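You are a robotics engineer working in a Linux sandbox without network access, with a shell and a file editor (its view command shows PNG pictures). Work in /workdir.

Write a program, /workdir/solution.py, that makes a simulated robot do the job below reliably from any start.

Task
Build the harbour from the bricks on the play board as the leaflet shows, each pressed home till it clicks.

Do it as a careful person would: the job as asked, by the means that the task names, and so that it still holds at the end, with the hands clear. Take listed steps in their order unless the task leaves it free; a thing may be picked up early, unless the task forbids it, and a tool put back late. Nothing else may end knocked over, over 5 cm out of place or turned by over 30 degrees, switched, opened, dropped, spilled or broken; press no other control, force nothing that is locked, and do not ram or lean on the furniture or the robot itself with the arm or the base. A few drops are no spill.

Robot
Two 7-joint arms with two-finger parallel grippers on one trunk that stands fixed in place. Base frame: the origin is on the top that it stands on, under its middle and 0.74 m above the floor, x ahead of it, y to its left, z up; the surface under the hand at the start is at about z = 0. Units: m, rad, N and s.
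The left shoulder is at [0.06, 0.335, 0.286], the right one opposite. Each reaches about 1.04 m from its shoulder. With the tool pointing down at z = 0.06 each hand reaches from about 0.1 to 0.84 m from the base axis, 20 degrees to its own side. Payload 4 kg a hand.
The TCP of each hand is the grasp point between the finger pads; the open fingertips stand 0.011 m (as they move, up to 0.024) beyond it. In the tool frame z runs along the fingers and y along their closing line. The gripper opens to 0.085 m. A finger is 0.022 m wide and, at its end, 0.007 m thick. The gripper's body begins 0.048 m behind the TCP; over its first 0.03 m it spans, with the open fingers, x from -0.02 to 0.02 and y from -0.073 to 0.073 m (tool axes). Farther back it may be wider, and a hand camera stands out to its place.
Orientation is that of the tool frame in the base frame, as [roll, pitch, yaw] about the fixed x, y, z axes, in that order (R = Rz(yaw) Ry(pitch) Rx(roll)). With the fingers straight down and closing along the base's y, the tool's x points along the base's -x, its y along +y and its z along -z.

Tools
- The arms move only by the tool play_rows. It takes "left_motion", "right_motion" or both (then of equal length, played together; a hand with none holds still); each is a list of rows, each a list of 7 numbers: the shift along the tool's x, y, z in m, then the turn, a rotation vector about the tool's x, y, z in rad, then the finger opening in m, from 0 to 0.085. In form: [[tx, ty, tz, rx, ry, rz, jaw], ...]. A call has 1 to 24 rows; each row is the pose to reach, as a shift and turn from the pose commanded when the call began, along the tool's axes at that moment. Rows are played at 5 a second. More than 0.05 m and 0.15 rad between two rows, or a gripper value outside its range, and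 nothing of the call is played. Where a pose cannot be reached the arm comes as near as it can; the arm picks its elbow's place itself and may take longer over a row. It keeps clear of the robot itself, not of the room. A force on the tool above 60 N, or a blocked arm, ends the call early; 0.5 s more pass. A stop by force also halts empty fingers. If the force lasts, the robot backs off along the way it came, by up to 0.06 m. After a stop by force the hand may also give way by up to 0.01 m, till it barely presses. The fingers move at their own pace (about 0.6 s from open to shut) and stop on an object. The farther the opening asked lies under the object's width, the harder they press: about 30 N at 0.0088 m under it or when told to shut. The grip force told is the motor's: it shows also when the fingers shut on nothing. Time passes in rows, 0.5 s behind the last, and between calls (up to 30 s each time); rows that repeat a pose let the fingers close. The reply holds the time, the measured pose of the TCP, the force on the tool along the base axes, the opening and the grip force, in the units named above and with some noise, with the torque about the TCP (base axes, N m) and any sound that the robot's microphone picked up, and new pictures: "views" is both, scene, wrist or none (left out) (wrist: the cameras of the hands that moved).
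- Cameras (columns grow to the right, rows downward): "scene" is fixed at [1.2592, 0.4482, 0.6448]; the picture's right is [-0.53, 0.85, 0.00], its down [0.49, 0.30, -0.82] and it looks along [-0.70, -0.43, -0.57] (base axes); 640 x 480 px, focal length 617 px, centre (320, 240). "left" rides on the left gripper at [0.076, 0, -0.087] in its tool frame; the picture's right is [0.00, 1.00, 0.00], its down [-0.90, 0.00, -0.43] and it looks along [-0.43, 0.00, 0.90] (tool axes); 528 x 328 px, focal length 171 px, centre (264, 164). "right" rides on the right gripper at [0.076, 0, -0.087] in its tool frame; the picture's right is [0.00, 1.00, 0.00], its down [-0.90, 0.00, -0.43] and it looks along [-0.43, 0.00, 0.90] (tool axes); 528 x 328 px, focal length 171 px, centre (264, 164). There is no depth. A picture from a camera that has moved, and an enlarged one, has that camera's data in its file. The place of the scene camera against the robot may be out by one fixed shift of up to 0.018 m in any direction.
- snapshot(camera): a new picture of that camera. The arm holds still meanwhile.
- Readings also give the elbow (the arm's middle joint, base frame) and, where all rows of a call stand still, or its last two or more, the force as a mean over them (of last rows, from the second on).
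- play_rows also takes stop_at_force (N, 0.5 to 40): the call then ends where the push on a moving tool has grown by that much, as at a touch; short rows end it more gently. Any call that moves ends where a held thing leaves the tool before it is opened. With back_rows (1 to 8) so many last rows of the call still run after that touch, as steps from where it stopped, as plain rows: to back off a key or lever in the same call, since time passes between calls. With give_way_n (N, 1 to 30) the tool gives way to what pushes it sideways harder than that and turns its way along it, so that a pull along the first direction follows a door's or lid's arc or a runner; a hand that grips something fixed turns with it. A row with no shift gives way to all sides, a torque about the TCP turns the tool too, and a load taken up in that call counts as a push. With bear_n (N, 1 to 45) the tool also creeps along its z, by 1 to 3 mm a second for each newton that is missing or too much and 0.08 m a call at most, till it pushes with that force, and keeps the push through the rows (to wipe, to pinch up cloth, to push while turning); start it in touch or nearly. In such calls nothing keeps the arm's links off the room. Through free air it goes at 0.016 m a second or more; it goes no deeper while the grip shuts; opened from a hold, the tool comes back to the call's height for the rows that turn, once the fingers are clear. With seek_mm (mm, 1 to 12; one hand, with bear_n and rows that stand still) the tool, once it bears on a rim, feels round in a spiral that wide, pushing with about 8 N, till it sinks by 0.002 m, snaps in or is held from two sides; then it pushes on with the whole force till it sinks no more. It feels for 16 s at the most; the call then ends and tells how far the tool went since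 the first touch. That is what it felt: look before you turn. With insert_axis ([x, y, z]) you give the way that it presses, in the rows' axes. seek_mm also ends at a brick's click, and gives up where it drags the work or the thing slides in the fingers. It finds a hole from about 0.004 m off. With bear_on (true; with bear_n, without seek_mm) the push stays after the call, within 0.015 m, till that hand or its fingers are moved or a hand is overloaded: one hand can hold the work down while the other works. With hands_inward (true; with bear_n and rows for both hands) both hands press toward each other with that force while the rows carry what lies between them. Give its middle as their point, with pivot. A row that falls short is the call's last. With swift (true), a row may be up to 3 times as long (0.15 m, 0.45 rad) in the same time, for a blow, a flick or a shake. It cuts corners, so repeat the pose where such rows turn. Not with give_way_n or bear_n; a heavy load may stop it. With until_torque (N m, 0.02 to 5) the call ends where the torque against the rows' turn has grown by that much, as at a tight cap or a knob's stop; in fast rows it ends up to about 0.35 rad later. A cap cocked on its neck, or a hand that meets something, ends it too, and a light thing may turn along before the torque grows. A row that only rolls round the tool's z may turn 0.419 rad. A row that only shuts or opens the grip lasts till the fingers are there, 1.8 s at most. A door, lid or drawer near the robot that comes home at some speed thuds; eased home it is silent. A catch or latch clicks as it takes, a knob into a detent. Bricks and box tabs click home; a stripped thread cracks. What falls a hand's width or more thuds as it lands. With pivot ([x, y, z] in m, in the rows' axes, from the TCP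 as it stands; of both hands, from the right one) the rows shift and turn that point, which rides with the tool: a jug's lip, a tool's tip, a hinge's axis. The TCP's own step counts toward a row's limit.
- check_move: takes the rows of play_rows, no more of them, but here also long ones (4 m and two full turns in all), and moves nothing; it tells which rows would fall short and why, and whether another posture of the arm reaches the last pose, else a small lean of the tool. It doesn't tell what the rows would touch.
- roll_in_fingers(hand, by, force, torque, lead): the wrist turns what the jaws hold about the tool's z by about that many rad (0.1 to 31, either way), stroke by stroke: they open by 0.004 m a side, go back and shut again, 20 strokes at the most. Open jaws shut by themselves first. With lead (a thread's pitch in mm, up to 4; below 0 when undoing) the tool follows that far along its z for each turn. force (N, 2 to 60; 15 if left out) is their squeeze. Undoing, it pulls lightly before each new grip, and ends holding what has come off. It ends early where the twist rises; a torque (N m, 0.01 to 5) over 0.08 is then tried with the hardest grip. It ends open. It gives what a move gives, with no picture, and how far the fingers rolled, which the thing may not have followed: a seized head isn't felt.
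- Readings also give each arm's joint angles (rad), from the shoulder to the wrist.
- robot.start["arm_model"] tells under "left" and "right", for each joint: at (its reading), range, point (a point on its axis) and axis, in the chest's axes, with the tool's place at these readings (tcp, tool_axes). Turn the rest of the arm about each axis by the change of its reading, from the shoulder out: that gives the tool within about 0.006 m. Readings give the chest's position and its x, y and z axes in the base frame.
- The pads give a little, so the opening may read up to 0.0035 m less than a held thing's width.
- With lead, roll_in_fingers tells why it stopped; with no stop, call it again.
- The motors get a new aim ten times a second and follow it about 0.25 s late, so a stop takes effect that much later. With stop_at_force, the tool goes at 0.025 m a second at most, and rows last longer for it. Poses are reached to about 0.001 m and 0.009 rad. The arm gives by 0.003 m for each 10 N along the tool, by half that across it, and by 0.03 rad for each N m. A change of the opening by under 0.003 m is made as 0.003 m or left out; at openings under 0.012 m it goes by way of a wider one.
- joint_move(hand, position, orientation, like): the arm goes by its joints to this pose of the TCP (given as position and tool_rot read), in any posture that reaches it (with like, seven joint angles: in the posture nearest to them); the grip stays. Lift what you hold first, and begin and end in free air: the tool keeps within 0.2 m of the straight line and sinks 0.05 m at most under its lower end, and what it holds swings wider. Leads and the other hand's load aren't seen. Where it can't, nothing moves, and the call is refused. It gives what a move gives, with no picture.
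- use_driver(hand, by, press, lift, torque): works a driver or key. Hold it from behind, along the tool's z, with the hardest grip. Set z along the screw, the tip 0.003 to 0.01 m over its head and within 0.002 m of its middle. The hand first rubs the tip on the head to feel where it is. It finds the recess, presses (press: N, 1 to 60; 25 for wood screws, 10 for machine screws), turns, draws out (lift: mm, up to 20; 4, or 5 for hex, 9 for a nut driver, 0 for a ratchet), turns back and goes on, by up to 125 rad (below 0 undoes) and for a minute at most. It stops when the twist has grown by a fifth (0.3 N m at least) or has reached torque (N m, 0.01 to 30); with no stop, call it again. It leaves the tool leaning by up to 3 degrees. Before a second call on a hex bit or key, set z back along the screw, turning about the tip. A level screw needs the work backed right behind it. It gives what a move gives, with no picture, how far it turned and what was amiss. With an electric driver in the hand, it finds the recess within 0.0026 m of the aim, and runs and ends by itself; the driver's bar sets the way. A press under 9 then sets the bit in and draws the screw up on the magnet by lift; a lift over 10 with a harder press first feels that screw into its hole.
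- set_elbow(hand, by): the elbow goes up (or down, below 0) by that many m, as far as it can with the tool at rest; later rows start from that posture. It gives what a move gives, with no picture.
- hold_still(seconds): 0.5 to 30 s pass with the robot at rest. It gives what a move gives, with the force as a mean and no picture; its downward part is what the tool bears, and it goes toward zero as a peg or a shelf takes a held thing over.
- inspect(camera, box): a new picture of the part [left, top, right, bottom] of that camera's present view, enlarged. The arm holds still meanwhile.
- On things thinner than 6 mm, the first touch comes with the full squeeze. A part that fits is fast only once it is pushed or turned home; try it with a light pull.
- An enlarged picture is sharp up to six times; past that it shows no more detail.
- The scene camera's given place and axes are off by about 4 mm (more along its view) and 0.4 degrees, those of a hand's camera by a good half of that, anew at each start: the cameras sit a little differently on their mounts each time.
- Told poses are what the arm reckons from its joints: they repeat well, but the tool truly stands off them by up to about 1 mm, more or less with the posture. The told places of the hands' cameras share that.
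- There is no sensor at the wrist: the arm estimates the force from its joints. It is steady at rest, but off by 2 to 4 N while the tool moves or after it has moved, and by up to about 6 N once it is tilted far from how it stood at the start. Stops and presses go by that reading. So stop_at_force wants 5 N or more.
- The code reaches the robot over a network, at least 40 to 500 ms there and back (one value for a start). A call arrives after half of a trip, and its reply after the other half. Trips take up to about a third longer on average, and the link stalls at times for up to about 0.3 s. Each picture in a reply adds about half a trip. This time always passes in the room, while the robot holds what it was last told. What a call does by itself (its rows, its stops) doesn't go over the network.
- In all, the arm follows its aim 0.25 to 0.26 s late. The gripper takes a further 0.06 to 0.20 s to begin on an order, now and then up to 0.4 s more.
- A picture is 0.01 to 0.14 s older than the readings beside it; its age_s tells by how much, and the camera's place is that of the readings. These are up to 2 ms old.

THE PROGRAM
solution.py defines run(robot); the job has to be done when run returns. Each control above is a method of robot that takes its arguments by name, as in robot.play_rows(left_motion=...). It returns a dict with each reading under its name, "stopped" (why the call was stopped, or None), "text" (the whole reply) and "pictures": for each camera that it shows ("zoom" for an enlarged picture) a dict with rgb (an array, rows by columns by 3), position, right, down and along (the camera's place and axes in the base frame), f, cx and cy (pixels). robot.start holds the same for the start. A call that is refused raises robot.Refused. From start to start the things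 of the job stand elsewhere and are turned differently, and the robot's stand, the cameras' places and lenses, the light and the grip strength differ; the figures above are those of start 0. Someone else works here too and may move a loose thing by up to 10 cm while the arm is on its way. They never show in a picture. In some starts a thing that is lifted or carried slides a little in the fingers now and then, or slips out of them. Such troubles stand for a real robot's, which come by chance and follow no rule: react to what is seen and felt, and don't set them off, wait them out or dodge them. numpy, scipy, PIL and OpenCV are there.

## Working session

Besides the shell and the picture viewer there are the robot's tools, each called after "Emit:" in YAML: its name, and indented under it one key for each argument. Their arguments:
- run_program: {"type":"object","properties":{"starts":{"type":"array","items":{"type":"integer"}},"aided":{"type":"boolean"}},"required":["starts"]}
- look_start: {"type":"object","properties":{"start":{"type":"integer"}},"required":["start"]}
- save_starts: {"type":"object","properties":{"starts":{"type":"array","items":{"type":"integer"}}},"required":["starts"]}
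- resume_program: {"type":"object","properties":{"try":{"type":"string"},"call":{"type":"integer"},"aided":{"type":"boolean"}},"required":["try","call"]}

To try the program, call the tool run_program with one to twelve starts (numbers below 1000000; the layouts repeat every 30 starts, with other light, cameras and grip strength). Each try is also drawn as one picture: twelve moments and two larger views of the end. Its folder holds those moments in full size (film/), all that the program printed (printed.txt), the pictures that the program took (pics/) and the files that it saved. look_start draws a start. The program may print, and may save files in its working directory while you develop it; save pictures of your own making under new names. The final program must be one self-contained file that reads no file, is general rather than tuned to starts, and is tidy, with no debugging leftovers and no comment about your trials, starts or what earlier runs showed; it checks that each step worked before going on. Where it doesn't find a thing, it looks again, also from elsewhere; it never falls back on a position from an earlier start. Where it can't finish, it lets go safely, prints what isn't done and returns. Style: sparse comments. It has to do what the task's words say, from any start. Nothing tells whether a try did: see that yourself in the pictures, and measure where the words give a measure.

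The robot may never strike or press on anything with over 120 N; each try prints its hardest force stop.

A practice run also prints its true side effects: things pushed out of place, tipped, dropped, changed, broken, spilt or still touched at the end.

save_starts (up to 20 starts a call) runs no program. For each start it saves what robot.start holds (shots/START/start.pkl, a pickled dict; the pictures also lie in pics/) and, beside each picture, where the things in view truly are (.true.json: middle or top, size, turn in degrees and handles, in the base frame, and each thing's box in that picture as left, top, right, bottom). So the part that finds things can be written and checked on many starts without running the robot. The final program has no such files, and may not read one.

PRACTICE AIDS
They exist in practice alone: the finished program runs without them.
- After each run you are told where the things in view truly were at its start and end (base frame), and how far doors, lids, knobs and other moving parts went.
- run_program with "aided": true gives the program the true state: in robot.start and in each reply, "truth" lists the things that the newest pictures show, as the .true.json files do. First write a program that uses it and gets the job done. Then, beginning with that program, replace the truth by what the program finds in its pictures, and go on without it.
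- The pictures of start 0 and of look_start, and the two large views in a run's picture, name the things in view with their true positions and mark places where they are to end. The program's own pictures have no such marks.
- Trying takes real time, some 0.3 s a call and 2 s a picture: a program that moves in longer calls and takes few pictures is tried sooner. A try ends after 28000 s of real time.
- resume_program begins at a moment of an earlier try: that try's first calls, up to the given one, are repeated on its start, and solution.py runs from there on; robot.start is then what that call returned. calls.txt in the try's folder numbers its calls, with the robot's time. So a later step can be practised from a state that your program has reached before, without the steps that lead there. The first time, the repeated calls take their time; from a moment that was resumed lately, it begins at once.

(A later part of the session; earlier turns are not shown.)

View /workdir/runs/012_start1/film.png

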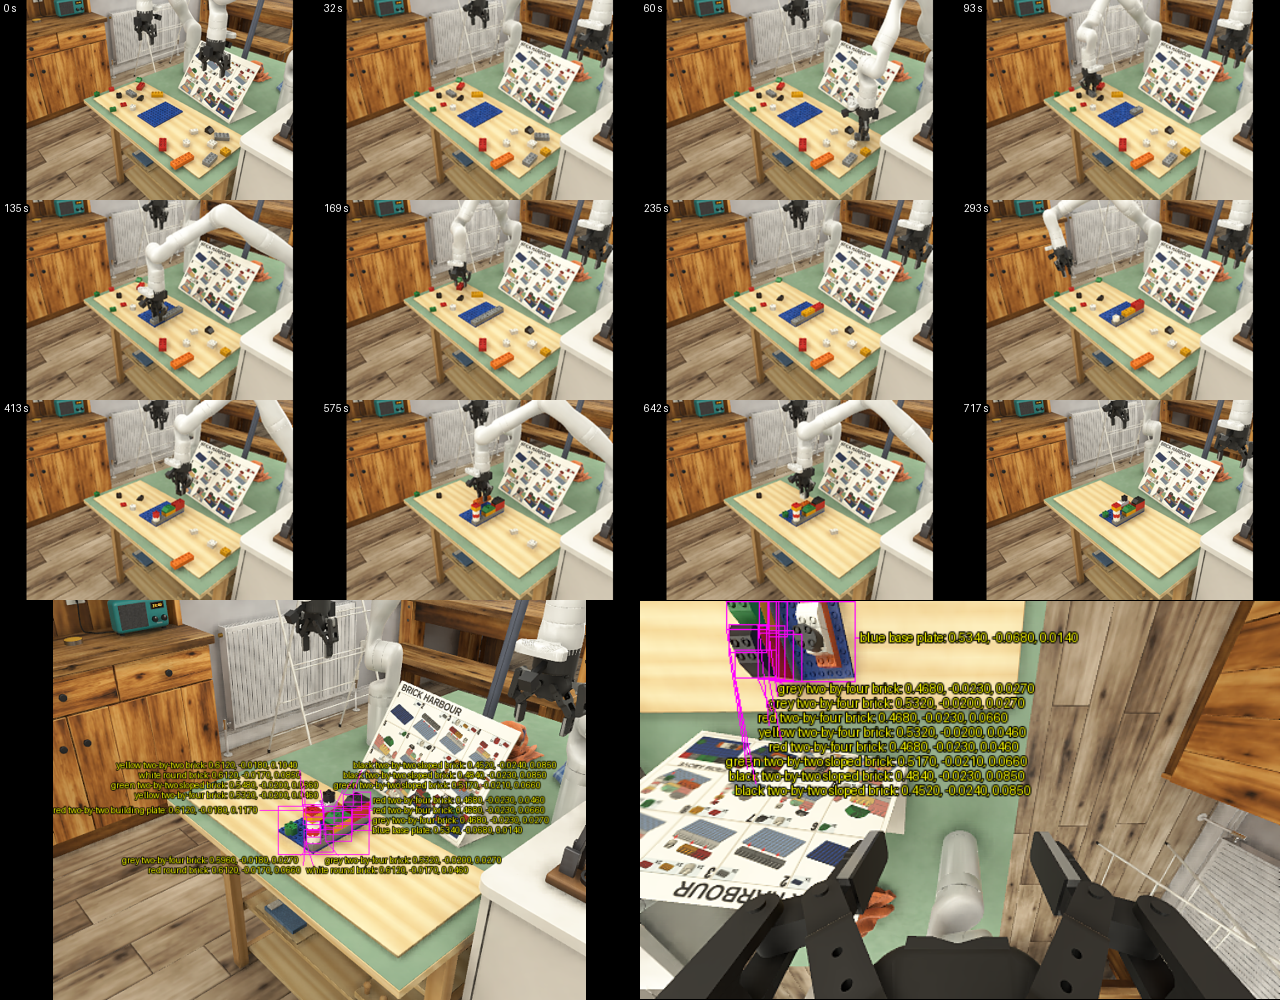

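```bash
cd /workdir && wc -l src/*.py && cat src/a_geom.py src/d_arm.py
```

```text
   339 src/a_geom.py
   266 src/b_vision.py
   327 src/c_find.py
   210 src/d_arm.py
   303 src/e_plan.py
   634 src/f_job.py
  2079 total
"""Builds the brick harbour of the leaflet with two arms and their hand cameras."""
from contextlib import suppress
from dataclasses import dataclass
from functools import lru_cache
from itertools import product

import cv2
import numpy as np
from numpy.lib.stride_tricks import sliding_window_view
from scipy.spatial import ConvexHull
from scipy.spatial.transform import Rotation

MM = 0.001
DEG = np.pi / 180
X, Y, Z = np.eye(3)
PITCH = 16 * MM
COURSE = 19.2 * MM
THIN = 6.4 * MM
STUD_HEIGHT = 4.2 * MM
STUD_RADIUS = 4.65 * MM
HOLE_RADIUS = 2.9 * MM
PLAY = 0.27 * MM
SLOPE_LIP = 7.2 * MM
BOARD_TOP = 9 * MM

# The leaflet's steps: colour, shape, first column, first row, course, half turns.
DESIGN = (
    ('grey', '2x4', 0, 0, 0, 0), ('grey', '2x4', 4, 0, 0, 0), ('grey', '2x4', 8, 0, 0, 0),
    ('red', '2x4', 0, 0, 1, 0), ('yellow', '2x4', 4, 0, 1, 0), ('white', 'round', 10, 0, 1, 0),
    ('red', '2x4', 0, 0, 2, 0), ('red', 'round', 10, 0, 2, 0),
    ('green', 'slope', 4, 0, 2, 1), ('green', 'slope', 6, 0, 2, 0),
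    ('black', 'slope', 0, 0, 3, 1), ('black', 'slope', 2, 0, 3, 0), ('white', 'round', 10, 0, 3, 0),
    ('yellow', '2x2', 10, 0, 4, 0), ('red', 'plate', 10, 0, 5, 0),
    ('orange', '2x6', 1, 5, 0, 0), ('green', 'round', 10, 5, 0, 0),
    ('white', '2x2', 2, 5, 1, 0), ('white', 'slope', 4, 5, 1, 0),
    ('black', 'round', 2, 5, 2, 0))


# ---------------------------------------------------------------- geometry

def unit(v):
    return v / (np.linalg.norm(v, axis=-1, keepdims=True) + 1e-12)


def wrap(a):
    return (a + np.pi) % (2 * np.pi) - np.pi


def turn(vector):
    return cv2.Rodrigues(np.asarray(vector, float))[0]


def rotvec(R):
    return Rotation.from_matrix(R[:3, :3]).as_rotvec()


def frame(R=None, p=(0, 0, 0)):
    T = np.eye(4)
    if R is not None:
        T[:3, :3] = R
    T[:3, 3] = p
    return T


def inverse(T):
    return frame(T[:3, :3].T, -T[:3, :3].T @ T[:3, 3])


def apply(T, points):
    return np.asarray(points) @ T[:3, :3].T + T[:3, 3]


def shifted(T, by):
    return frame(T[:3, :3], T[:3, 3] + by)


def pointing_down(yaw):
    return turn(yaw * Z) @ np.diag([1.0, -1, -1])


def heading(T):
    return np.arctan2(T[1, 0], T[0, 0])


def tilt(T):
    return np.arccos(np.clip(T[2, 2], -1, 1))


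def box(*spans):
    return np.array(list(product(*spans)), float)


def plane_grid(xs, ys, z):
    x, y = np.meshgrid(xs, ys)
    return np.stack([x, y, np.full_like(x, z)], -1)


def circle(n):
    a = (np.arange(n) + 0.5) * 2 * np.pi / n
    return np.c_[np.cos(a), np.sin(a), np.zeros(n)]


class Solid:
    """A convex body."""

    def __init__(self, corners, planes=None):
        self.corners = corners
        if planes is None:
            planes = ConvexHull(corners).equations
            planes = planes[np.unique(planes.round(5) + 0.0, axis=0, return_index=True)[1]]
        self.planes = planes

    def moved(self, T):
        return Solid(apply(T, self.corners), self.planes @ inverse(T))

    def distance(self, points):
        return (points @ self.planes[:, :3].T + self.planes[:, 3]).max(-1)

    def hides(self, points, eye, grow):
        a = points @ self.planes[:, :3].T + self.planes[:, 3] - grow
        b = self.planes[:, :3] @ eye + self.planes[:, 3] - grow
        t = a / (a - b + 1e-15)
        enter = np.where(a > 0, np.where(b > 0, 2, t), 0).max(1)
        return enter < np.where((b > 0) & (a <= 0), t, 1).min(1)


# ---------------------------------------------------------------- shapes

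EDGE, SMOOTH, RIM, HOLE = range(4)


class Model:
    """Solids and studs, with samples of their edges: point, direction, both face normals, kind, length."""

    def __init__(self, solids, studs, samples):
        self.solids, self.studs, self.samples = solids, studs, samples
        self.corners = np.vstack([s.corners for s in solids])
        self.centre = (self.corners.min(0) + self.corners.max(0)) / 2
        self.radius = np.linalg.norm(self.corners - self.centre, axis=1).max()
        tips = studs[:, None] + STUD_RADIUS * circle(8) + STUD_HEIGHT * Z
        self.outline = np.vstack([self.corners, tips.reshape(-1, 3)])

    def moved(self, T):
        s = self.samples.copy()
        s[:, :12] = (s[:, :12].reshape(-1, 4, 3) @ T[:3, :3].T).reshape(-1, 12)
        s[:, :3] += T[:3, 3]
        return Model([b.moved(T) for b in self.solids], apply(T, self.studs), s)

    def seen_from(self, eye):
        """The samples in sight, and which of them lie on the silhouette."""
        s = self.samples
        ray = unit(eye - s[:, :3])
        a, b, kind = (ray * s[:, 6:9]).sum(1), (ray * s[:, 9:12]).sum(1), s[:, 12]
        contour = a * b < 0
        keep = np.where(kind == HOLE, a > 0.3, np.where(kind == SMOOTH, contour, np.maximum(a, b) > 0))
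        if len(self.solids) > 1 or eye[2] < self.corners[:, 2].max():
            for solid in self.solids:
                keep[keep] = ~solid.hides(s[keep, :3], eye, -0.3 * MM)
        body = np.flatnonzero(keep & (kind <= SMOOTH))
        if len(self.studs) and len(body):
            start = s[body, None, :3] - self.studs
            way = (eye - s[body, :3])[:, None]
            ends = np.stack([-start[..., 2], STUD_HEIGHT - start[..., 2]]) / (way[..., 2] + 1e-12)
            low, high = ends.min(0).clip(0, 1), ends.max(0).clip(0, 1)
            t = (-(start * way)[..., :2].sum(-1) / ((way[..., :2] ** 2).sum(-1) + 1e-12)).clip(low, high)
            miss = np.linalg.norm((start + t[..., None] * way)[..., :2], axis=-1)
            keep[body] = ~((miss < STUD_RADIUS) & (high > low)).any(1)
        return s[keep], (contour & (kind <= SMOOTH))[keep]


def edge_samples(solid, spacing):
    on = np.abs(solid.corners @ solid.planes[:, :3].T + solid.planes[:, 3]) < 1e-6
    rows = []
    for i, j in zip(*np.nonzero(np.triu(on.astype(int) @ on.T >= 2, 1))):
        a, b = solid.corners[[i, j]]
        n1, n2 = solid.planes[on[i] & on[j]][:2, :3]
        length = np.linalg.norm(b - a)
        count = max(1, round(length / spacing))
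        for t in (np.arange(count) + 0.5) / count:
            rows.append([*(a + t * (b - a)), *unit(b - a), *n1, *n2, SMOOTH if n1 @ n2 > 0.95 else EDGE,
                         length / count])
    return np.array(rows)


def stud_samples(studs, count):
    rows = []
    for stud, out in product(studs, circle(count)):
        along = [-out[1], out[0], 0]
        for radius, kind, share in ((STUD_RADIUS, RIM, 0.5), (HOLE_RADIUS, HOLE, 1.5)):
            rows.append([*(stud + STUD_HEIGHT * Z + radius * out), *along, *Z, *out, kind,
                         share * 2 * np.pi * radius / count])
    return np.array(rows).reshape(-1, 14)


# studs along x, studs along y, height, quarter turns after which it looks the same
SHAPES = {'2x4': (4, 2, COURSE, 2), '2x6': (6, 2, COURSE, 2), '2x2': (2, 2, COURSE, 1),
          'round': (2, 2, COURSE, 1), 'slope': (2, 2, COURSE, 4), 'plate': (2, 2, THIN, 1),
          'base': (12, 8, THIN, 2)}


@lru_cache(None)
def model_of(shape):
    """Origin in the middle of the underside; a slope falls towards +x."""
    nx, ny, height, _ = SHAPES[shape]
    a, b = nx * PITCH / 2 - PLAY, ny * PITCH / 2 - PLAY
    studs = box((np.arange(nx) - (nx - 1) / 2) * PITCH, (np.arange(ny) - (ny - 1) / 2) * PITCH, [height])
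    corners = box((-a, a), (-b, b), (0, height))
    if shape == 'round':
        corners = np.vstack([a * circle(32), a * circle(32) + height * Z])
    elif shape == 'slope':
        corners = np.vstack([box((-a, a), (-b, b), [0]), box((-a, 0), (-b, b), [height]),
                             box([a], (-b, b), [SLOPE_LIP])])
        studs = studs[studs[:, 0] < 0]
    solid = Solid(corners)
    fine = shape != 'base'
    return Model([solid], studs, np.vstack([edge_samples(solid, (2.5 if fine else 3) * MM),
                                            stud_samples(studs, 12 if fine else 8)]))


def assembly(parts):
    """One model of several (shape, pose) parts, without the studs that are covered."""
    models = [model_of(shape).moved(T) for shape, T in parts]
    solids = [m.solids[0] for m in models]
    samples = np.vstack([m.samples for m in models])
    studs = np.vstack([m.studs for m in models])
    for solid in solids:
        studs = studs[solid.distance(studs + 2 * MM * Z) > 0]
    return Model(solids, studs, samples)


@lru_cache(None)
def hull_of(shape):
    """A simple body round a brick and its studs."""
    model = model_of(shape)
    (a, b, height), top = model.corners.max(0), model.outline[:, 2].max()
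    if shape == 'round':
        ring = a / np.cos(np.pi / 8) * circle(8)
        return Solid(np.vstack([ring, ring + top * Z]))
    if shape == 'slope':
        return Solid(np.vstack([box((-a, a), (-b, b), [0]), box((-a, -3 * MM), (-b, b), [top]),
                                box([a], (-b, b), [SLOPE_LIP])]))
    return Solid(box((-a, a), (-b, b), (0, top)))


def facing_down(normal):
    """The least turn that makes a face's normal point down."""
    axis = np.cross(normal, -Z)
    return turn(np.arccos(np.clip(-normal[2], -1, 1)) * (unit(axis) if np.linalg.norm(axis) > 1e-6 else Y))


@lru_cache(None)
def lying_faces(shape):
    """The normals of the faces, other than the underside, that a brick can lie on."""
    if shape == 'slope':
        return -X, Y, -Y, unit(np.array([COURSE - SLOPE_LIP, 0, PITCH]))
    return {'round': (X, unit(X + Y), Z), '2x2': (X, Z), 'plate': (X, Z)}.get(shape, (X, Y, Z))


@dataclass(eq=False)
class Brick:
    colour: str
    shape: str
    pose: np.ndarray
    support: float = 1.0

    def __str__(self):
        return f'{self.colour} {self.shape}'

    @property
    def model(self):
        return model_of(self.shape)

    @property
    def centre(self):
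        return apply(self.pose, self.model.centre)

    @property
    def body(self):
        return self.model.solids[0].moved(self.pose)

    @property
    def hull(self):
        return hull_of(self.shape).moved(self.pose)

    def moved(self, T):
        return Brick(self.colour, self.shape, T @ self.pose, self.support)


def seats():
    """The bricks of the harbour in the order of building, in the frame of the base plate."""
    return [Brick(colour, shape, frame(turn(halves * np.pi * Z), (
        (column + SHAPES[shape][0] / 2 - 6) * PITCH, (3 - row) * PITCH, THIN + course * COURSE)))
        for colour, shape, column, row, course, halves in DESIGN]


# ---------------------------------------------------------------- the gripper

WIDE_OPEN = 85 * MM
WRIST = 310 * MM


def fingertip(opening):
    """How far the fingertips stand beyond the TCP."""
    return np.sqrt((57.1 * MM) ** 2 - (opening / 2 - 4.9 * MM) ** 2) - 32 * MM


@lru_cache(None)
def fingers(millimetres):
    half, tip = millimetres / 2, fingertip(millimetres * MM) / MM
    parts = [box((-11, 11), (half, half + 7.5), (tip - 38, tip)),
             box((-8, 8), (half, half + 13.5), (tip - 40, tip - 6)),
             np.vstack([box((-15, 15), (half, half + 16), [tip - 37]), box((-8, 8), [half + 33], [tip - 42]),
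                        box((-8, 8), [63 + 0.26 * half], [-62 - 0.4 * half])]),
             np.vstack([box((-20, 20), (half - 1, half + 14), [tip - 43]), box((-20, 20), [6], [-66]),
                        box((-8, 8), [63 + 0.26 * half], [-80 - 0.4 * half, -62 - 0.4 * half])])]
    return [Solid(corners * (MM, side * MM, MM)) for corners in parts for side in (1, -1)]


PALM = Solid(box((-20, 20), (-40, 40), (-95, -62)) * MM)
HOUSING = [Solid(corners * MM) for corners in (
    np.vstack([41 * circle(8) - 90 * Z, 41 * circle(8) - 170 * Z]),
    np.vstack([43 * circle(8) - 170 * Z, 52 * circle(8) - 350 * Z]),
    box((30, 97), (-15, 15), (-125, -78)),
    box((-57, -30), (-20, 20), (-120, -76)),
    box((30, 76), (-47, 47), (-175, -122)))]


@lru_cache(None)
def pad_marks():
    """The light flanks of the open pads, and the far edges of their rubber, in the tool frame."""
    rows = []
    for side in (1, -1):
        a, b, c, d, e, f = np.array([[10.7, 44.35, 7.9], [10.7, 49.6, 7.9], [10.7, 49.6, -26.5], [10.7, 44.35, -26.5],
                                     [-11.3, 42.85, 3], [-11.3, 42.85, -26.5]]) * (MM, side * MM, MM)
        for p, q, normal, kind in ((a, b, Z, EDGE), (b, c, -side * Y, HOLE), (c, d, Z, HOLE),
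                                   (d, a, side * Y, HOLE), (e, f, -side * Y, EDGE)):
            rows += [[*(p + t * (q - p)), *unit(q - p), *X, *normal, kind, 2.5 * MM]
                     for t in np.linspace(0.15, 0.85, 8)]
    return Model([Solid(box((-MM, MM), (-MM, MM), (-MM, MM)))], np.zeros((0, 3)), np.array(rows))


# ---------------------------------------------------------------- the arms

UPPER_ARM, FOREARM = 0.4208, 0.3143
NEAREST, FARTHEST = 0.265, 0.722
ROW_TURN = 0.14
UPRIGHT = [0.0, -0.1, 0.0, 1.8, 0.0, 1.5, 0.0]


def tool_yaw(T):
    return np.arctan2(T[1, 0] + T[0, 1], T[0, 0] - T[1, 1])


def lean(T):
    return np.pi - tilt(T)


def apart(A, B):
    """How far two poses differ, with a degree counted as a millimetre."""
    error = inverse(A) @ B
    return max(np.linalg.norm(error[:3, 3]), np.linalg.norm(rotvec(error)) / DEG * MM)


def backed(T, by):
    return shifted(T, -by * T[:3, 2])


def line(start, goal, step):
    """Poses from start to goal, no farther apart than a row may be."""
    way, spin = goal[:3, 3] - start[:3, 3], rotvec(inverse(start) @ goal)
    count = max(1, int(np.ceil(max(np.linalg.norm(way) / step, np.linalg.norm(spin) / ROW_TURN))))
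    return [frame(start[:3, :3] @ turn(t * spin), start[:3, 3] + t * way) for t in np.arange(1, count + 1) / count]


class Mishap(Exception):
    """A step did not work out."""


class Link:
    """The robot's controls; counts the bricks that were heard to click home, less those that popped off again."""

    def __init__(self, robot):
        self.robot, self.start, self.snapped = robot, robot.start, 0

    def call(self, control, **arguments):
        try:
            reply = getattr(self.robot, control)(**arguments)
        except self.robot.Refused as refusal:
            raise Mishap(f'{control} was refused ({refusal})') from refusal
        heard = str(reply.get('heard'))
        self.snapped += heard.count('click') - heard.count('pop')
        return reply


class Hand:
    """One arm with its gripper and its camera."""

    def __init__(self, link, name):
        self.link, self.name = link, name
        self.read(link.start)
        arm = link.start['arm_model'][name]
        self.shoulder = np.array([*arm['point'][0][:2], arm['point'][1][2]]) + link.start['chest position']
        self.sense = -np.sign(np.dot(arm['axis'][6], self.pose[:3, 2]))
        self.rest = frame(pointing_down(0), (0.33, self.shoulder[1], 0.36))
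        self.lens = View.of(link.start['pictures'][name])
        self.mount = inverse(self.pose) @ self.lens.pose
        self.correction, self.gain = np.eye(4), np.ones(3)
        self.jaw = WIDE_OPEN

    def read(self, reply):
        def reading(key):
            return np.array(reply[f'{self.name}_{key}'], float)

        self.pose = frame(Rotation.from_euler('xyz', reading('tool_rot')).as_matrix(), reading('position'))
        self.force, self.opening = reading('contact_force'), float(reading('opening'))
        self.joints = reading('joint angles')

    def wrist(self, T):
        return T[:3, 3] - WRIST * T[:3, 2] - self.shoulder

    def posture(self, T):
        """The wrist's distance from the shoulder, its bend and its twist, with the elbow up."""
        wrist = self.wrist(T)
        along, reach = unit(wrist), np.linalg.norm(wrist)
        span = np.clip(reach, 0.12, 0.734)
        foot = (UPPER_ARM ** 2 - FOREARM ** 2 + span ** 2) / (2 * span)
        rise = np.sqrt(UPPER_ARM ** 2 - foot ** 2) * unit(Z - along[2] * along)
        forearm = unit((span - foot) * along - rise) @ T[:3, :3]
        return reach, np.arccos(forearm[2]), np.arctan2(forearm[1], forearm[0])

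    def strain(self, T):
        """Near zero for an easy pose, infinite for one that the arm cannot take."""
        reach, bend, twist = self.posture(T)
        if not (NEAREST < reach < FARTHEST and 0.25 < bend < 1.95 and abs(twist) < 2.5):
            return np.inf
        return (twist / 2.5) ** 4 + (max(0, reach - 0.68, 0.32 - reach) / 0.035) ** 2 + max(0, 0.5 - bend) * 6

    def within_reach(self, T, farthest=FARTHEST + 0.006):
        wrist = self.wrist(T)
        out = np.linalg.norm(wrist[:2])
        low, high = np.sqrt(np.maximum(np.array([NEAREST, farthest]) ** 2 - wrist[2] ** 2, 0.2 ** 2))
        return shifted(T, (np.clip(out, low, high) - out) * unit(wrist * (1, 1, 0)))

    def spin_to(self, goal):
        """The turn about the vertical that leads to the goal without passing the wrist's stop."""
        here, there = (np.arctan2(*self.wrist(T)[1::-1]) for T in (self.pose, goal))
        about = self.posture(goal)[2] - self.sense * self.joints[6] + wrap(there - here)
        return about + wrap(tool_yaw(goal) - tool_yaw(self.pose) - about)

    def play(self, poses, **options):
        """Follows the poses; False if the motion was stopped."""
        base = self.pose
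        for part in np.array_split(np.array(poses), -(-len(poses) // 21)):
            rows = [[*map(float, T[:3, 3]), *map(float, rotvec(T)), float(self.jaw)] for T in inverse(base) @ part]
            reply = self.link.call('play_rows', **{f'{self.name}_motion': rows}, **options)
            self.read(reply)
            if reply['stopped']:
                note('stopped', self.name, reply['stopped'], self.force)  #D
                return False
            base = part[-1]
        return True

    def glide(self, goal, step=0.02, **options):
        return self.play(line(self.pose, goal, step), **options)

    def set_jaw(self, opening):
        self.jaw = opening
        self.play([self.pose])

    @property
    def wound_up(self):
        return abs(self.joints[2]) > 0.6

    def unwind(self):
        """Goes to the rest pose by the joints, with the elbow upright again."""
        angles = Rotation.from_matrix(self.rest[:3, :3]).as_euler('xyz')
        try:
            self.read(self.link.call('joint_move', hand=self.name, position=self.rest[:3, 3].tolist(),
                                     orientation=angles.tolist(), like=UPRIGHT))
        except Mishap:
            self.read(self.link.call('set_elbow', hand=self.name, by=0.3))
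        note('unwound', self.name, self.joints, apart(self.pose, self.rest) / MM)  #D

    def press(self, home, most, insist):
        """Bears down towards a pose by steps, until a click or this force.

        After a click a light push stays on, so that the opening fingers do not prise the brick off.
        """
        idle, snapped = self.force, self.link.snapped
        out = unit(self.wrist(home) * (1, 1, 0))

        def sunk(T, by):
            # Under a push from below the arm yields outwards and pitches, which is made up for.
            return frame(turn(1.6 * by * np.cross(Z, out)) @ T[:3, :3], T[:3, 3] - by * (Z + 0.2 * out))

        touch = shifted(home, 3 * MM * Z)
        aim = sunk(touch, 7 * MM)
        self.play(line(self.pose, touch, 2 * MM) + line(touch, aim, 2 * MM))
        depth = aim[2, 3]
        for _ in range(7):
            force, off = self.force - idle, (self.pose - home)[:3, 3]
            note('press', off / MM, force, rotvec(self.pose @ inverse(home)) @ np.c_[out, np.cross(Z, out)] / DEG, self.link.snapped - snapped)  #D
            perched = off[2] > 4.3 * MM and not insist
            if self.link.snapped > snapped or force[2] > most - 2 or off[2] < -3 * MM or perched:
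                break
            give = np.clip((self.pose[2, 3] - depth) / max(force[2], 5), 0.3 * MM, 0.7 * MM)
            by, side = give * min(8, most - force[2]), force * (1, 1, 0)
            ease = 0.15 * MM * max(0, np.linalg.norm(side) - 2.5) * unit(side) - 0.4 * off * (1, 1, 0)
            depth -= by
            self.glide(shifted(sunk(self.pose, by), ease), 3 * MM)
        clicked = self.link.snapped > snapped
        self.glide(sunk(self.pose, min(0, depth - self.pose[2, 3] + 4 * MM * clicked)), 6 * MM)
        return clicked

    def fingers(self):
        return [solid.moved(self.pose) for solid in fingers(round(self.opening / MM)) + [PALM]]

    def picture(self, point=None, radius=None):
        """The camera's whole view, or an enlarged one that shows a ball round the point."""
        size = self.lens.size
        if point is None:
            left, top, zoom = 0, 0, 1
        else:
            camera = View(self.lens.rgb, self.pose @ self.mount, self.lens.f, self.lens.centre)
            pixels = camera.project(point + radius * circle(8))
            low, high = pixels.min(0), pixels.max(0)
            zoom = np.clip((size / (high - low)).min(), 1, 6)
            left, top = np.clip((low + high - size / zoom) / 2, 0, size - size / zoom).astype(int)
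        if zoom < 1.15:
            picture = self.link.call('snapshot', camera=self.name)['pictures'][self.name]
        else:
            width, height = (size / zoom).astype(int)
            corners = [int(v) for v in (left, top, left + width, top + height)]
            picture = self.link.call('inspect', camera=self.name, box=corners)['pictures']['zoom']
        view = View.of(picture)
        return View(view.rgb, self.pose @ self.correction @ self.mount, view.f, view.centre)

    def calibrate(self):
        """Finds how the camera truly sits from where it sees the open pads."""
        view, marks = self.picture(apply(self.pose, (11 * MM, 0, -8 * MM)), 38 * MM), pad_marks()
        matcher = Matcher(view, np.zeros_like(view.usable), 28)
        tries = [matcher.best(marks, shifted(self.pose, depth * view.pose[:3, 2]))
                 for depth in np.arange(-10, 10.1, 0.6) * MM]
        fit = refine([view], marks, max(tries, key=lambda t: t[0])[1], spread(0.01, 0.003),
                     (3, 2, 2, 1.5, 1.5, 1.5), anchor=self.pose)
        if fit.support > 0.65:
            self.correction = inverse(fit.pose) @ self.pose @ self.correction
        note('calibrated', self.name, round(fit.support, 2), self.correction[:3, 3] / MM, rotvec(self.correction) / MM)  #D
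        return fit.support > 0.65
```

```bash
cd /workdir && cat src/e_plan.py
```

```text
# ---------------------------------------------------------------- planning

HOVER = 36 * MM
STAGING = 10


class Bundle:
    """Solids stacked for quick tests."""

    def __init__(self, solids):
        self.corners, self.planes = (np.stack([np.resize(a, (max(map(len, arrays)), a.shape[1])) for a in arrays])
                                     for arrays in ([s.corners for s in solids], [s.planes for s in solids]))


@lru_cache(None)
def empty_hand(millimetres):
    return Bundle(fingers(millimetres) + [PALM] + HOUSING)


def hand_body(opening, load=None):
    if load is None:
        return empty_hand(round(opening / MM))
    return Bundle(fingers(round(opening / MM)) + [PALM] + HOUSING + [load])


def surroundings(board):
    """Room to keep free beside the board: the counter with what stands on it, and the leaflet."""
    x, y = board.half
    return [Solid(apply(board.pose, corners)) for corners in (
        box((-x - 0.5, 0.06), (y + 0.044, y + 0.4), (-0.1, 0.19)),
        box((-x - 0.5, 0.03), (y + 0.135, y + 0.4), (0, 0.45)),
        np.vstack([box((-x - 0.3, -x - 0.02), (-0.29, 0.29), [0]), box((-x - 0.3, -x - 0.13), (-0.29, 0.29), [0.31])]))]


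def column(place, radius, low, high):
    return Solid(np.vstack([radius * circle(8) + (*place[:2], z) for z in (low, high)]))


class Space:
    """What a hand has to keep clear of: small things, fixtures and the ground."""

    def __init__(self, board, things, fixtures):
        self.board, self.count = board, len(things)
        self.solids = Bundle(things + fixtures)
        self.middles = self.solids.corners.mean(1)[:, :2]

    def gaps(self, body, T, lifts=np.zeros(1)):
        """Least distances to the three, for each of the lifts."""
        near = np.linalg.norm(self.middles - T[:2, 3], axis=1) < 0.24
        near[self.count:] = True
        corners, planes = self.solids.corners[near], self.solids.planes[near]
        own_corners, own_planes = apply(T, body.corners), body.planes @ inverse(T)

        def beyond(planes, corners, sign):
            distance = corners.transpose(1, 0, 2) @ planes[..., :3].reshape(-1, 3).T
            distance = distance.min(0).reshape(len(corners), *planes.shape[:2]) + planes[..., 3]
            return (distance + sign * lifts[:, None, None, None] * planes[..., 2]).max(-1)

        gap = np.maximum(beyond(planes, own_corners, 1).swapaxes(1, 2), beyond(own_planes, corners, -1)).min(-1)
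        points = np.vstack([*own_corners, *(own_corners[:2] + np.roll(own_corners[:2], 4, axis=1)) / 2])
        split = near[:self.count].sum()
        return (gap[:, :split].min(1, initial=1), gap[:, split:].min(1),
                (points[:, 2] - self.board.ground(points)).min() + lifts)

    def crowding(self, body, T):
        """Zero with room to spare, infinite if the body would touch something."""
        things, fixtures, ground = np.ravel(self.gaps(body, T)) / MM
        if things < 1.5 or fixtures < 0 or ground < 0.8:
            return np.inf
        return 0.4 * max(0, 6 - things) + 0.1 * max(0, 15 - fixtures) + 0.5 * max(0, 3 - ground)


def route(hand, goal, space, body, low):
    """Poses that lead the hand to the goal, clear of everything; with low, no higher than that needs."""
    start, spin = hand.pose, hand.spin_to(goal)
    way = goal[:3, 3] - start[:3, 3]
    rest = rotvec(start[:3, :3].T @ turn(-spin * Z) @ goal[:3, :3])
    length, turning = np.linalg.norm(way[:2]), abs(spin) + np.linalg.norm(rest)
    lifts = np.arange(0, 0.36, 0.008)
    best = None
    for begin, end in ((0, 1), (0.5, 1), (0, 0.5)):
        shares = np.linspace(0, 1, 2 + int(max(length / 0.025, turning / (end - begin) / 0.26)))
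        floor = np.full_like(shares, min(start[2, 3], goal[2, 3])) if low else start[2, 3] + shares * way[2]
        poses, heights = [], []
        for share, z in zip(shares, floor):
            t = np.clip((share - begin) / (end - begin), 0, 1)
            T = frame(turn(t * spin * Z) @ start[:3, :3] @ turn(t * rest), (*(start[:2, 3] + share * way[:2]), z))
            things, fixtures, ground = space.gaps(body, hand.within_reach(T), lifts)
            free = (things > 10 * MM) & (fixtures > -2 * MM) & (ground > 10 * MM)
            poses.append(T)
            heights.append(z + lifts[free.argmax() if free.any() else np.argmax(np.minimum(things, fixtures))])
        heights[0], heights[-1] = max(heights[0], start[2, 3]), max(heights[-1], goal[2, 3])
        raised = np.mean(heights - floor)
        if best is None or raised < best[0] - 0.015:
            best = raised, poses, np.array(heights), shares * length, floor
        if best[0] < 0.015:
            break
    _, poses, heights, along, floor = best
    slack = np.where(heights > floor, 0.03, 0)[:, None]
    heights = (heights[:, None] - 1.2 * np.maximum(np.abs(along[:, None] - along) - slack, 0) - 1e3 * (heights <= floor)[:, None])
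    heights = np.maximum(heights.max(0), floor)
    corners = [hand.within_reach(shifted(T, (z - T[2, 3]) * Z)) for T, z in zip(poses, heights)]
    return even_rows([start, *corners, goal], 0.03 if low else 0.042)


def even_rows(corners, step):
    """Rows along a chain of poses, as long as the limits allow, with a row at each sharp corner."""
    fine = [T for a, b in zip(corners, corners[1:]) for T in line(a, b, step / 4)]
    rows, last = [], corners[0]
    for T, after in zip(fine, fine[1:] + fine[-1:]):
        ahead = inverse(last) @ after
        before, beyond = T[:3, 3] - last[:3, 3], after[:3, 3] - T[:3, 3]
        sharp = min(np.linalg.norm(before), np.linalg.norm(beyond)) > MM and unit(before) @ unit(beyond) < 0.6
        if sharp or T is after or np.linalg.norm(ahead[:3, 3]) > step or np.linalg.norm(rotvec(ahead)) > ROW_TURN:
            rows.append(T)
            last = T
    return rows


@dataclass
class Grasp:
    """The hold is the tool's pose in the brick's frame."""
    cost: float
    hand: Hand
    brick: Brick
    hold: np.ndarray
    width: float
    opening: float

    @property
    def tool(self):
        return self.brick.pose @ self.hold

    @property
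    def secure(self):
        return -6 * MM < self.hand.opening - self.width < 4 * MM

    @property
    def load(self):
        return hull_of(self.brick.shape).moved(inverse(self.hold))


def approaches(brick):
    """Turns of the tool in a brick's frame that set the pads on it, each with a cost."""
    down, upright = -brick.pose[2, :3], tilt(brick.pose) < 45 * DEG
    if brick.shape != 'round':
        axes = [X, Y, Z]
    else:
        axes = list(circle(24)[:12]) if upright else [Z, unit(np.cross(Z, down + 1e-3 * X))]
        axes += [X, Y] * int(tilt(brick.pose) > 135 * DEG)
    for closing in axes + [-axis for axis in axes]:
        if abs(closing @ down) > 0.68 or upright and abs(closing[2]) > 0.5:
            continue
        straight = -Z if upright else unit(down - closing * (closing @ down))
        awkward = 25 * (brick.shape == 'slope' and abs(closing[1]) < 0.5)
        for pitch, roll in product((0, 8, -8, 16, -16, 26, -26, 36, -36, 46, -46, 56, -56), (0, 12, -12, 24, -24)):
            z = turn(pitch * DEG * closing) @ straight
            R = np.c_[np.cross(closing, z), closing, z] @ turn(roll * DEG * X)
            yield awkward + abs(roll) * 0.6 + abs(pitch) * 0.06 * upright, R, roll == 0


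def turns_to_right(shape, down):
    """How many times a brick that lies with this way down has to be turned over."""
    if down[2] < -0.7:
        return 0
    return 2 if down[2] > 0.5 or shape == '2x6' and abs(down[1]) > 0.7 else 1


def landings(shape, hold):
    """Ways to set a held brick down: turns still to do after it, the face it lies on, its turn as it is let go."""
    model = model_of(shape)
    solid, towards = model.solids[0], hold[:3, 2]
    faces = [-Z, Z, unit(towards * (1, 1, 0) + 1e-3 * X)] if shape == 'round' else [-Z, *(
        sign * face for face in lying_faces(shape) for sign in (1, -1) if (solid.planes[:, :3] @ face * sign).max() > 0.99)]
    for face in faces:
        angle = np.arccos(np.clip(face @ towards, -1, 1))
        limit = (27 if face @ hold[:3, 0] > 0 else 57) * DEG
        axis = unit(np.cross(face, towards))
        short = max(0, angle - limit)
        falls = turn((short + 10 * DEG * (short > 0)) * axis) @ face
        weight = solid.corners.mean(0)
        exits = -(solid.planes @ (*weight, 1)) / np.maximum(solid.planes[:, :3] @ falls, 1e-9)
        if short < 45 * DEG and solid.planes[exits.argmin(), :3] @ face > 0.9:
            yield turns_to_right(shape, face), face, facing_down(turn(short * axis) @ face), short


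def seating(hand, seat, hold, width, space):
    """The cost and the tool's pose for pressing a brick in this hold onto its seat."""
    best = np.inf, None
    nx = SHAPES[seat.shape][0]
    grip = apply(hold, (0, 0, fingertip(width) - 6 * MM))
    if lean(hold) > 13 * DEG or np.linalg.norm(grip[:2]) > (7 if nx == 2 else 14) * MM:
        return best
    for quarters in range(0, 4, SHAPES[seat.shape][3]):
        T = seat.pose @ frame(turn(quarters * np.pi / 2 * Z)) @ hold
        cost = max(hand.strain(T), hand.strain(shifted(T, HOVER * Z)))
        if cost < best[0]:
            cost += space.crowding(hand_body(width + 7 * MM), T)
            if cost < best[0]:
                best = cost, T
    return best


def plan_grasp(brick, seat, spaces, limit=np.inf):
    """The best way to take a brick on its way to the seat (or, with no seat, just to move it), or None."""
    model, ways = brick.model, []
    turns = turns_to_right(brick.shape, -brick.pose[2, :3])
    for cost, R, square in approaches(brick):
        width = np.ptp(model.outline @ R[:, 1])
        centre = model.centre + R[:, 1] * (np.ptp(model.outline @ R[:, 1]) / 2 + (model.outline @ R[:, 1]).min()
                                           - model.centre @ R[:, 1])
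        T = brick.pose @ frame(R, centre - fingertip(min(width, WIDE_OPEN)) * R[:, 2])
        if width > 76 * MM or lean(T) > 60 * DEG:
            continue
        cost += 2 * lean(T) ** 2 + 2 * (width > 50 * MM)
        strains = [(hand, hand.strain(T)) for hand in spaces]
        direct = square and seat is not None and lean(R) < 10 * DEG
        for hand, strain in strains:
            if strain < np.inf:
                ways.append((cost + strain + STAGING * (not direct), direct, hand, R, centre, width))
    depths = ((2.1, 0), (1.2, 1.5), (0.2, 4)) if brick.shape == 'plate' else ((4.6, 0), (2.4, 0.3), (0, 1.5), (-2.5, 4))
    best = None
    for base, direct, hand, R, centre, width in sorted(ways, key=lambda way: way[0]):
        if base >= limit:
            break
        left = min((landing[0] + landing[3] / 3 for landing in landings(brick.shape, frame(R))), default=np.inf)
        base += STAGING * left * (1.5 if left >= turns > 0 else 1)
        long = np.ptp(model.corners @ R[:, 0]) > 55 * MM and abs(R[2, 0]) < 0.75
        slides = (0, 4.5, -4.5) + (12, -12, 22, -22) * bool(long)
        options = sorted((shallow + 0.2 * abs(slide) + tight, depth, slide, gap) for (depth, shallow), slide, (gap, tight)
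                         in product(depths, slides, ((14, 0), (8, 1.5))))
        for extra, depth, slide, gap in options:
            cost = base + extra
            if cost >= limit:
                break
            hold = frame(R, centre + R @ (slide * MM, 0, depth * MM - fingertip(width)))
            opening, T = min(width + gap * MM, WIDE_OPEN), brick.pose @ hold
            space = spaces[hand]
            worst = min(np.ravel(space.gaps(hand_body(opening), T))) if extra == 0 else 0
            if worst < -16 * MM - 16 * MM * long:
                break
            cost += space.crowding(hand_body(opening), T)
            if cost < limit:
                closed = space.gaps(hand_body(width), T)[2][0]
                cost += np.inf if closed < 0.5 * MM or hand.strain(T) == np.inf else 0
            if cost < limit and direct:
                cost += min(STAGING, seating(hand, seat, hold, width, space)[0])
            if cost < limit:
                best, limit = Grasp(cost, hand, brick, hold, width, opening), cost
    return best


def resting(model, R, spot):
    """The pose of a brick in this attitude with its lowest point at the spot's height."""
    return frame(R, spot - ((model.outline - model.centre) @ R[2]).min() * Z - R @ model.centre)


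def square_holds(shape):
    """The plain holds from straight above."""
    place = model_of(shape).centre + (fingertip(2 * PITCH) - (1.2 if shape == 'plate' else 2.4) * MM) * Z
    return [frame(pointing_down(yaw), place) for yaw in np.arange(4) * np.pi / 2 if SHAPES[shape][3] == 1 or yaw % np.pi == 0]


def plan_rest(grasp, seat, spaces, board, keep_off):
    """Where to set a held brick down so that it is easy to take again: the tool's pose and the brick's, or None."""
    hand, shape, space = grasp.hand, grasp.brick.shape, spaces[grasp.hand]
    model = model_of(shape)
    spots = apply(board.pose, plane_grid(*(np.arange(-h, h, 0.02) for h in board.half), BOARD_TOP).reshape(-1, 3))
    spots = spots[board.inset(spots) > model.radius + 0.015]
    things = [Solid(None, planes) for planes in space.solids.planes[:space.count]]
    room = np.min([solid.distance(spots + 4 * MM * Z) for solid in things]
                  + [solid.distance(spots + 4 * MM * Z) - 0.025 for solid in keep_off], 0) - model.radius
    aim = hand.pose[:3, 3] if seat is None else (hand.pose[:3, 3] + seat.centre) / 2
    costs = 6 * np.linalg.norm((spots - aim)[:, :2], axis=1) + 150 * np.maximum(0.03 - room, 0)
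    costs += 30 * np.maximum(model.radius + 0.07 - board.inset(spots), 0)
    onward = [] if seat is None else [(taker, hold, seating(taker, seat, hold, 2 * PITCH, spaces[taker])[0])
                                      for taker in spaces for hold in square_holds(shape)]
    onward = [way for way in onward if way[2] < np.inf]
    body, ways = hand_body(min(grasp.width + 10 * MM, WIDE_OPEN)), []
    for turns, face, R, short in landings(shape, grasp.hold):
        for spot, cost in zip(spots[room > 5 * MM], costs[room > 5 * MM]):
            ways += [(cost + STAGING * (turns + short / 3), turns, spot, yaw, R, face) for yaw in range(0, 360, 30)]
    best, limit = None, np.inf
    for cost, turns, spot, yaw, R, face in sorted(ways, key=lambda way: way[0]):
        if cost >= limit:
            break
        T = resting(model, turn(yaw * DEG * Z) @ R, spot) @ grasp.hold
        pose = resting(model, turn(yaw * DEG * Z) @ facing_down(face), spot)
        cost += max(hand.strain(T), hand.strain(shifted(T, 0.04 * Z)))
        if cost < limit and onward and turns == 0:
            after, taker, hold = min(((taker.strain(pose @ hold) + toll, taker, hold) for taker, hold, toll in onward),
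                                     key=lambda way: way[0])
            if cost + after < limit:
                after += spaces[taker].crowding(hand_body(46 * MM), pose @ hold)
            cost += min(after, STAGING) - min(way[2] for way in onward)
        if cost < limit:
            T = shifted(T, max(0, 1.5 * MM - space.gaps(body, T)[2][0]) * Z)
            cost += space.crowding(body, T)
        if cost < limit:
            best, limit = (T, pose), cost
    return best
```

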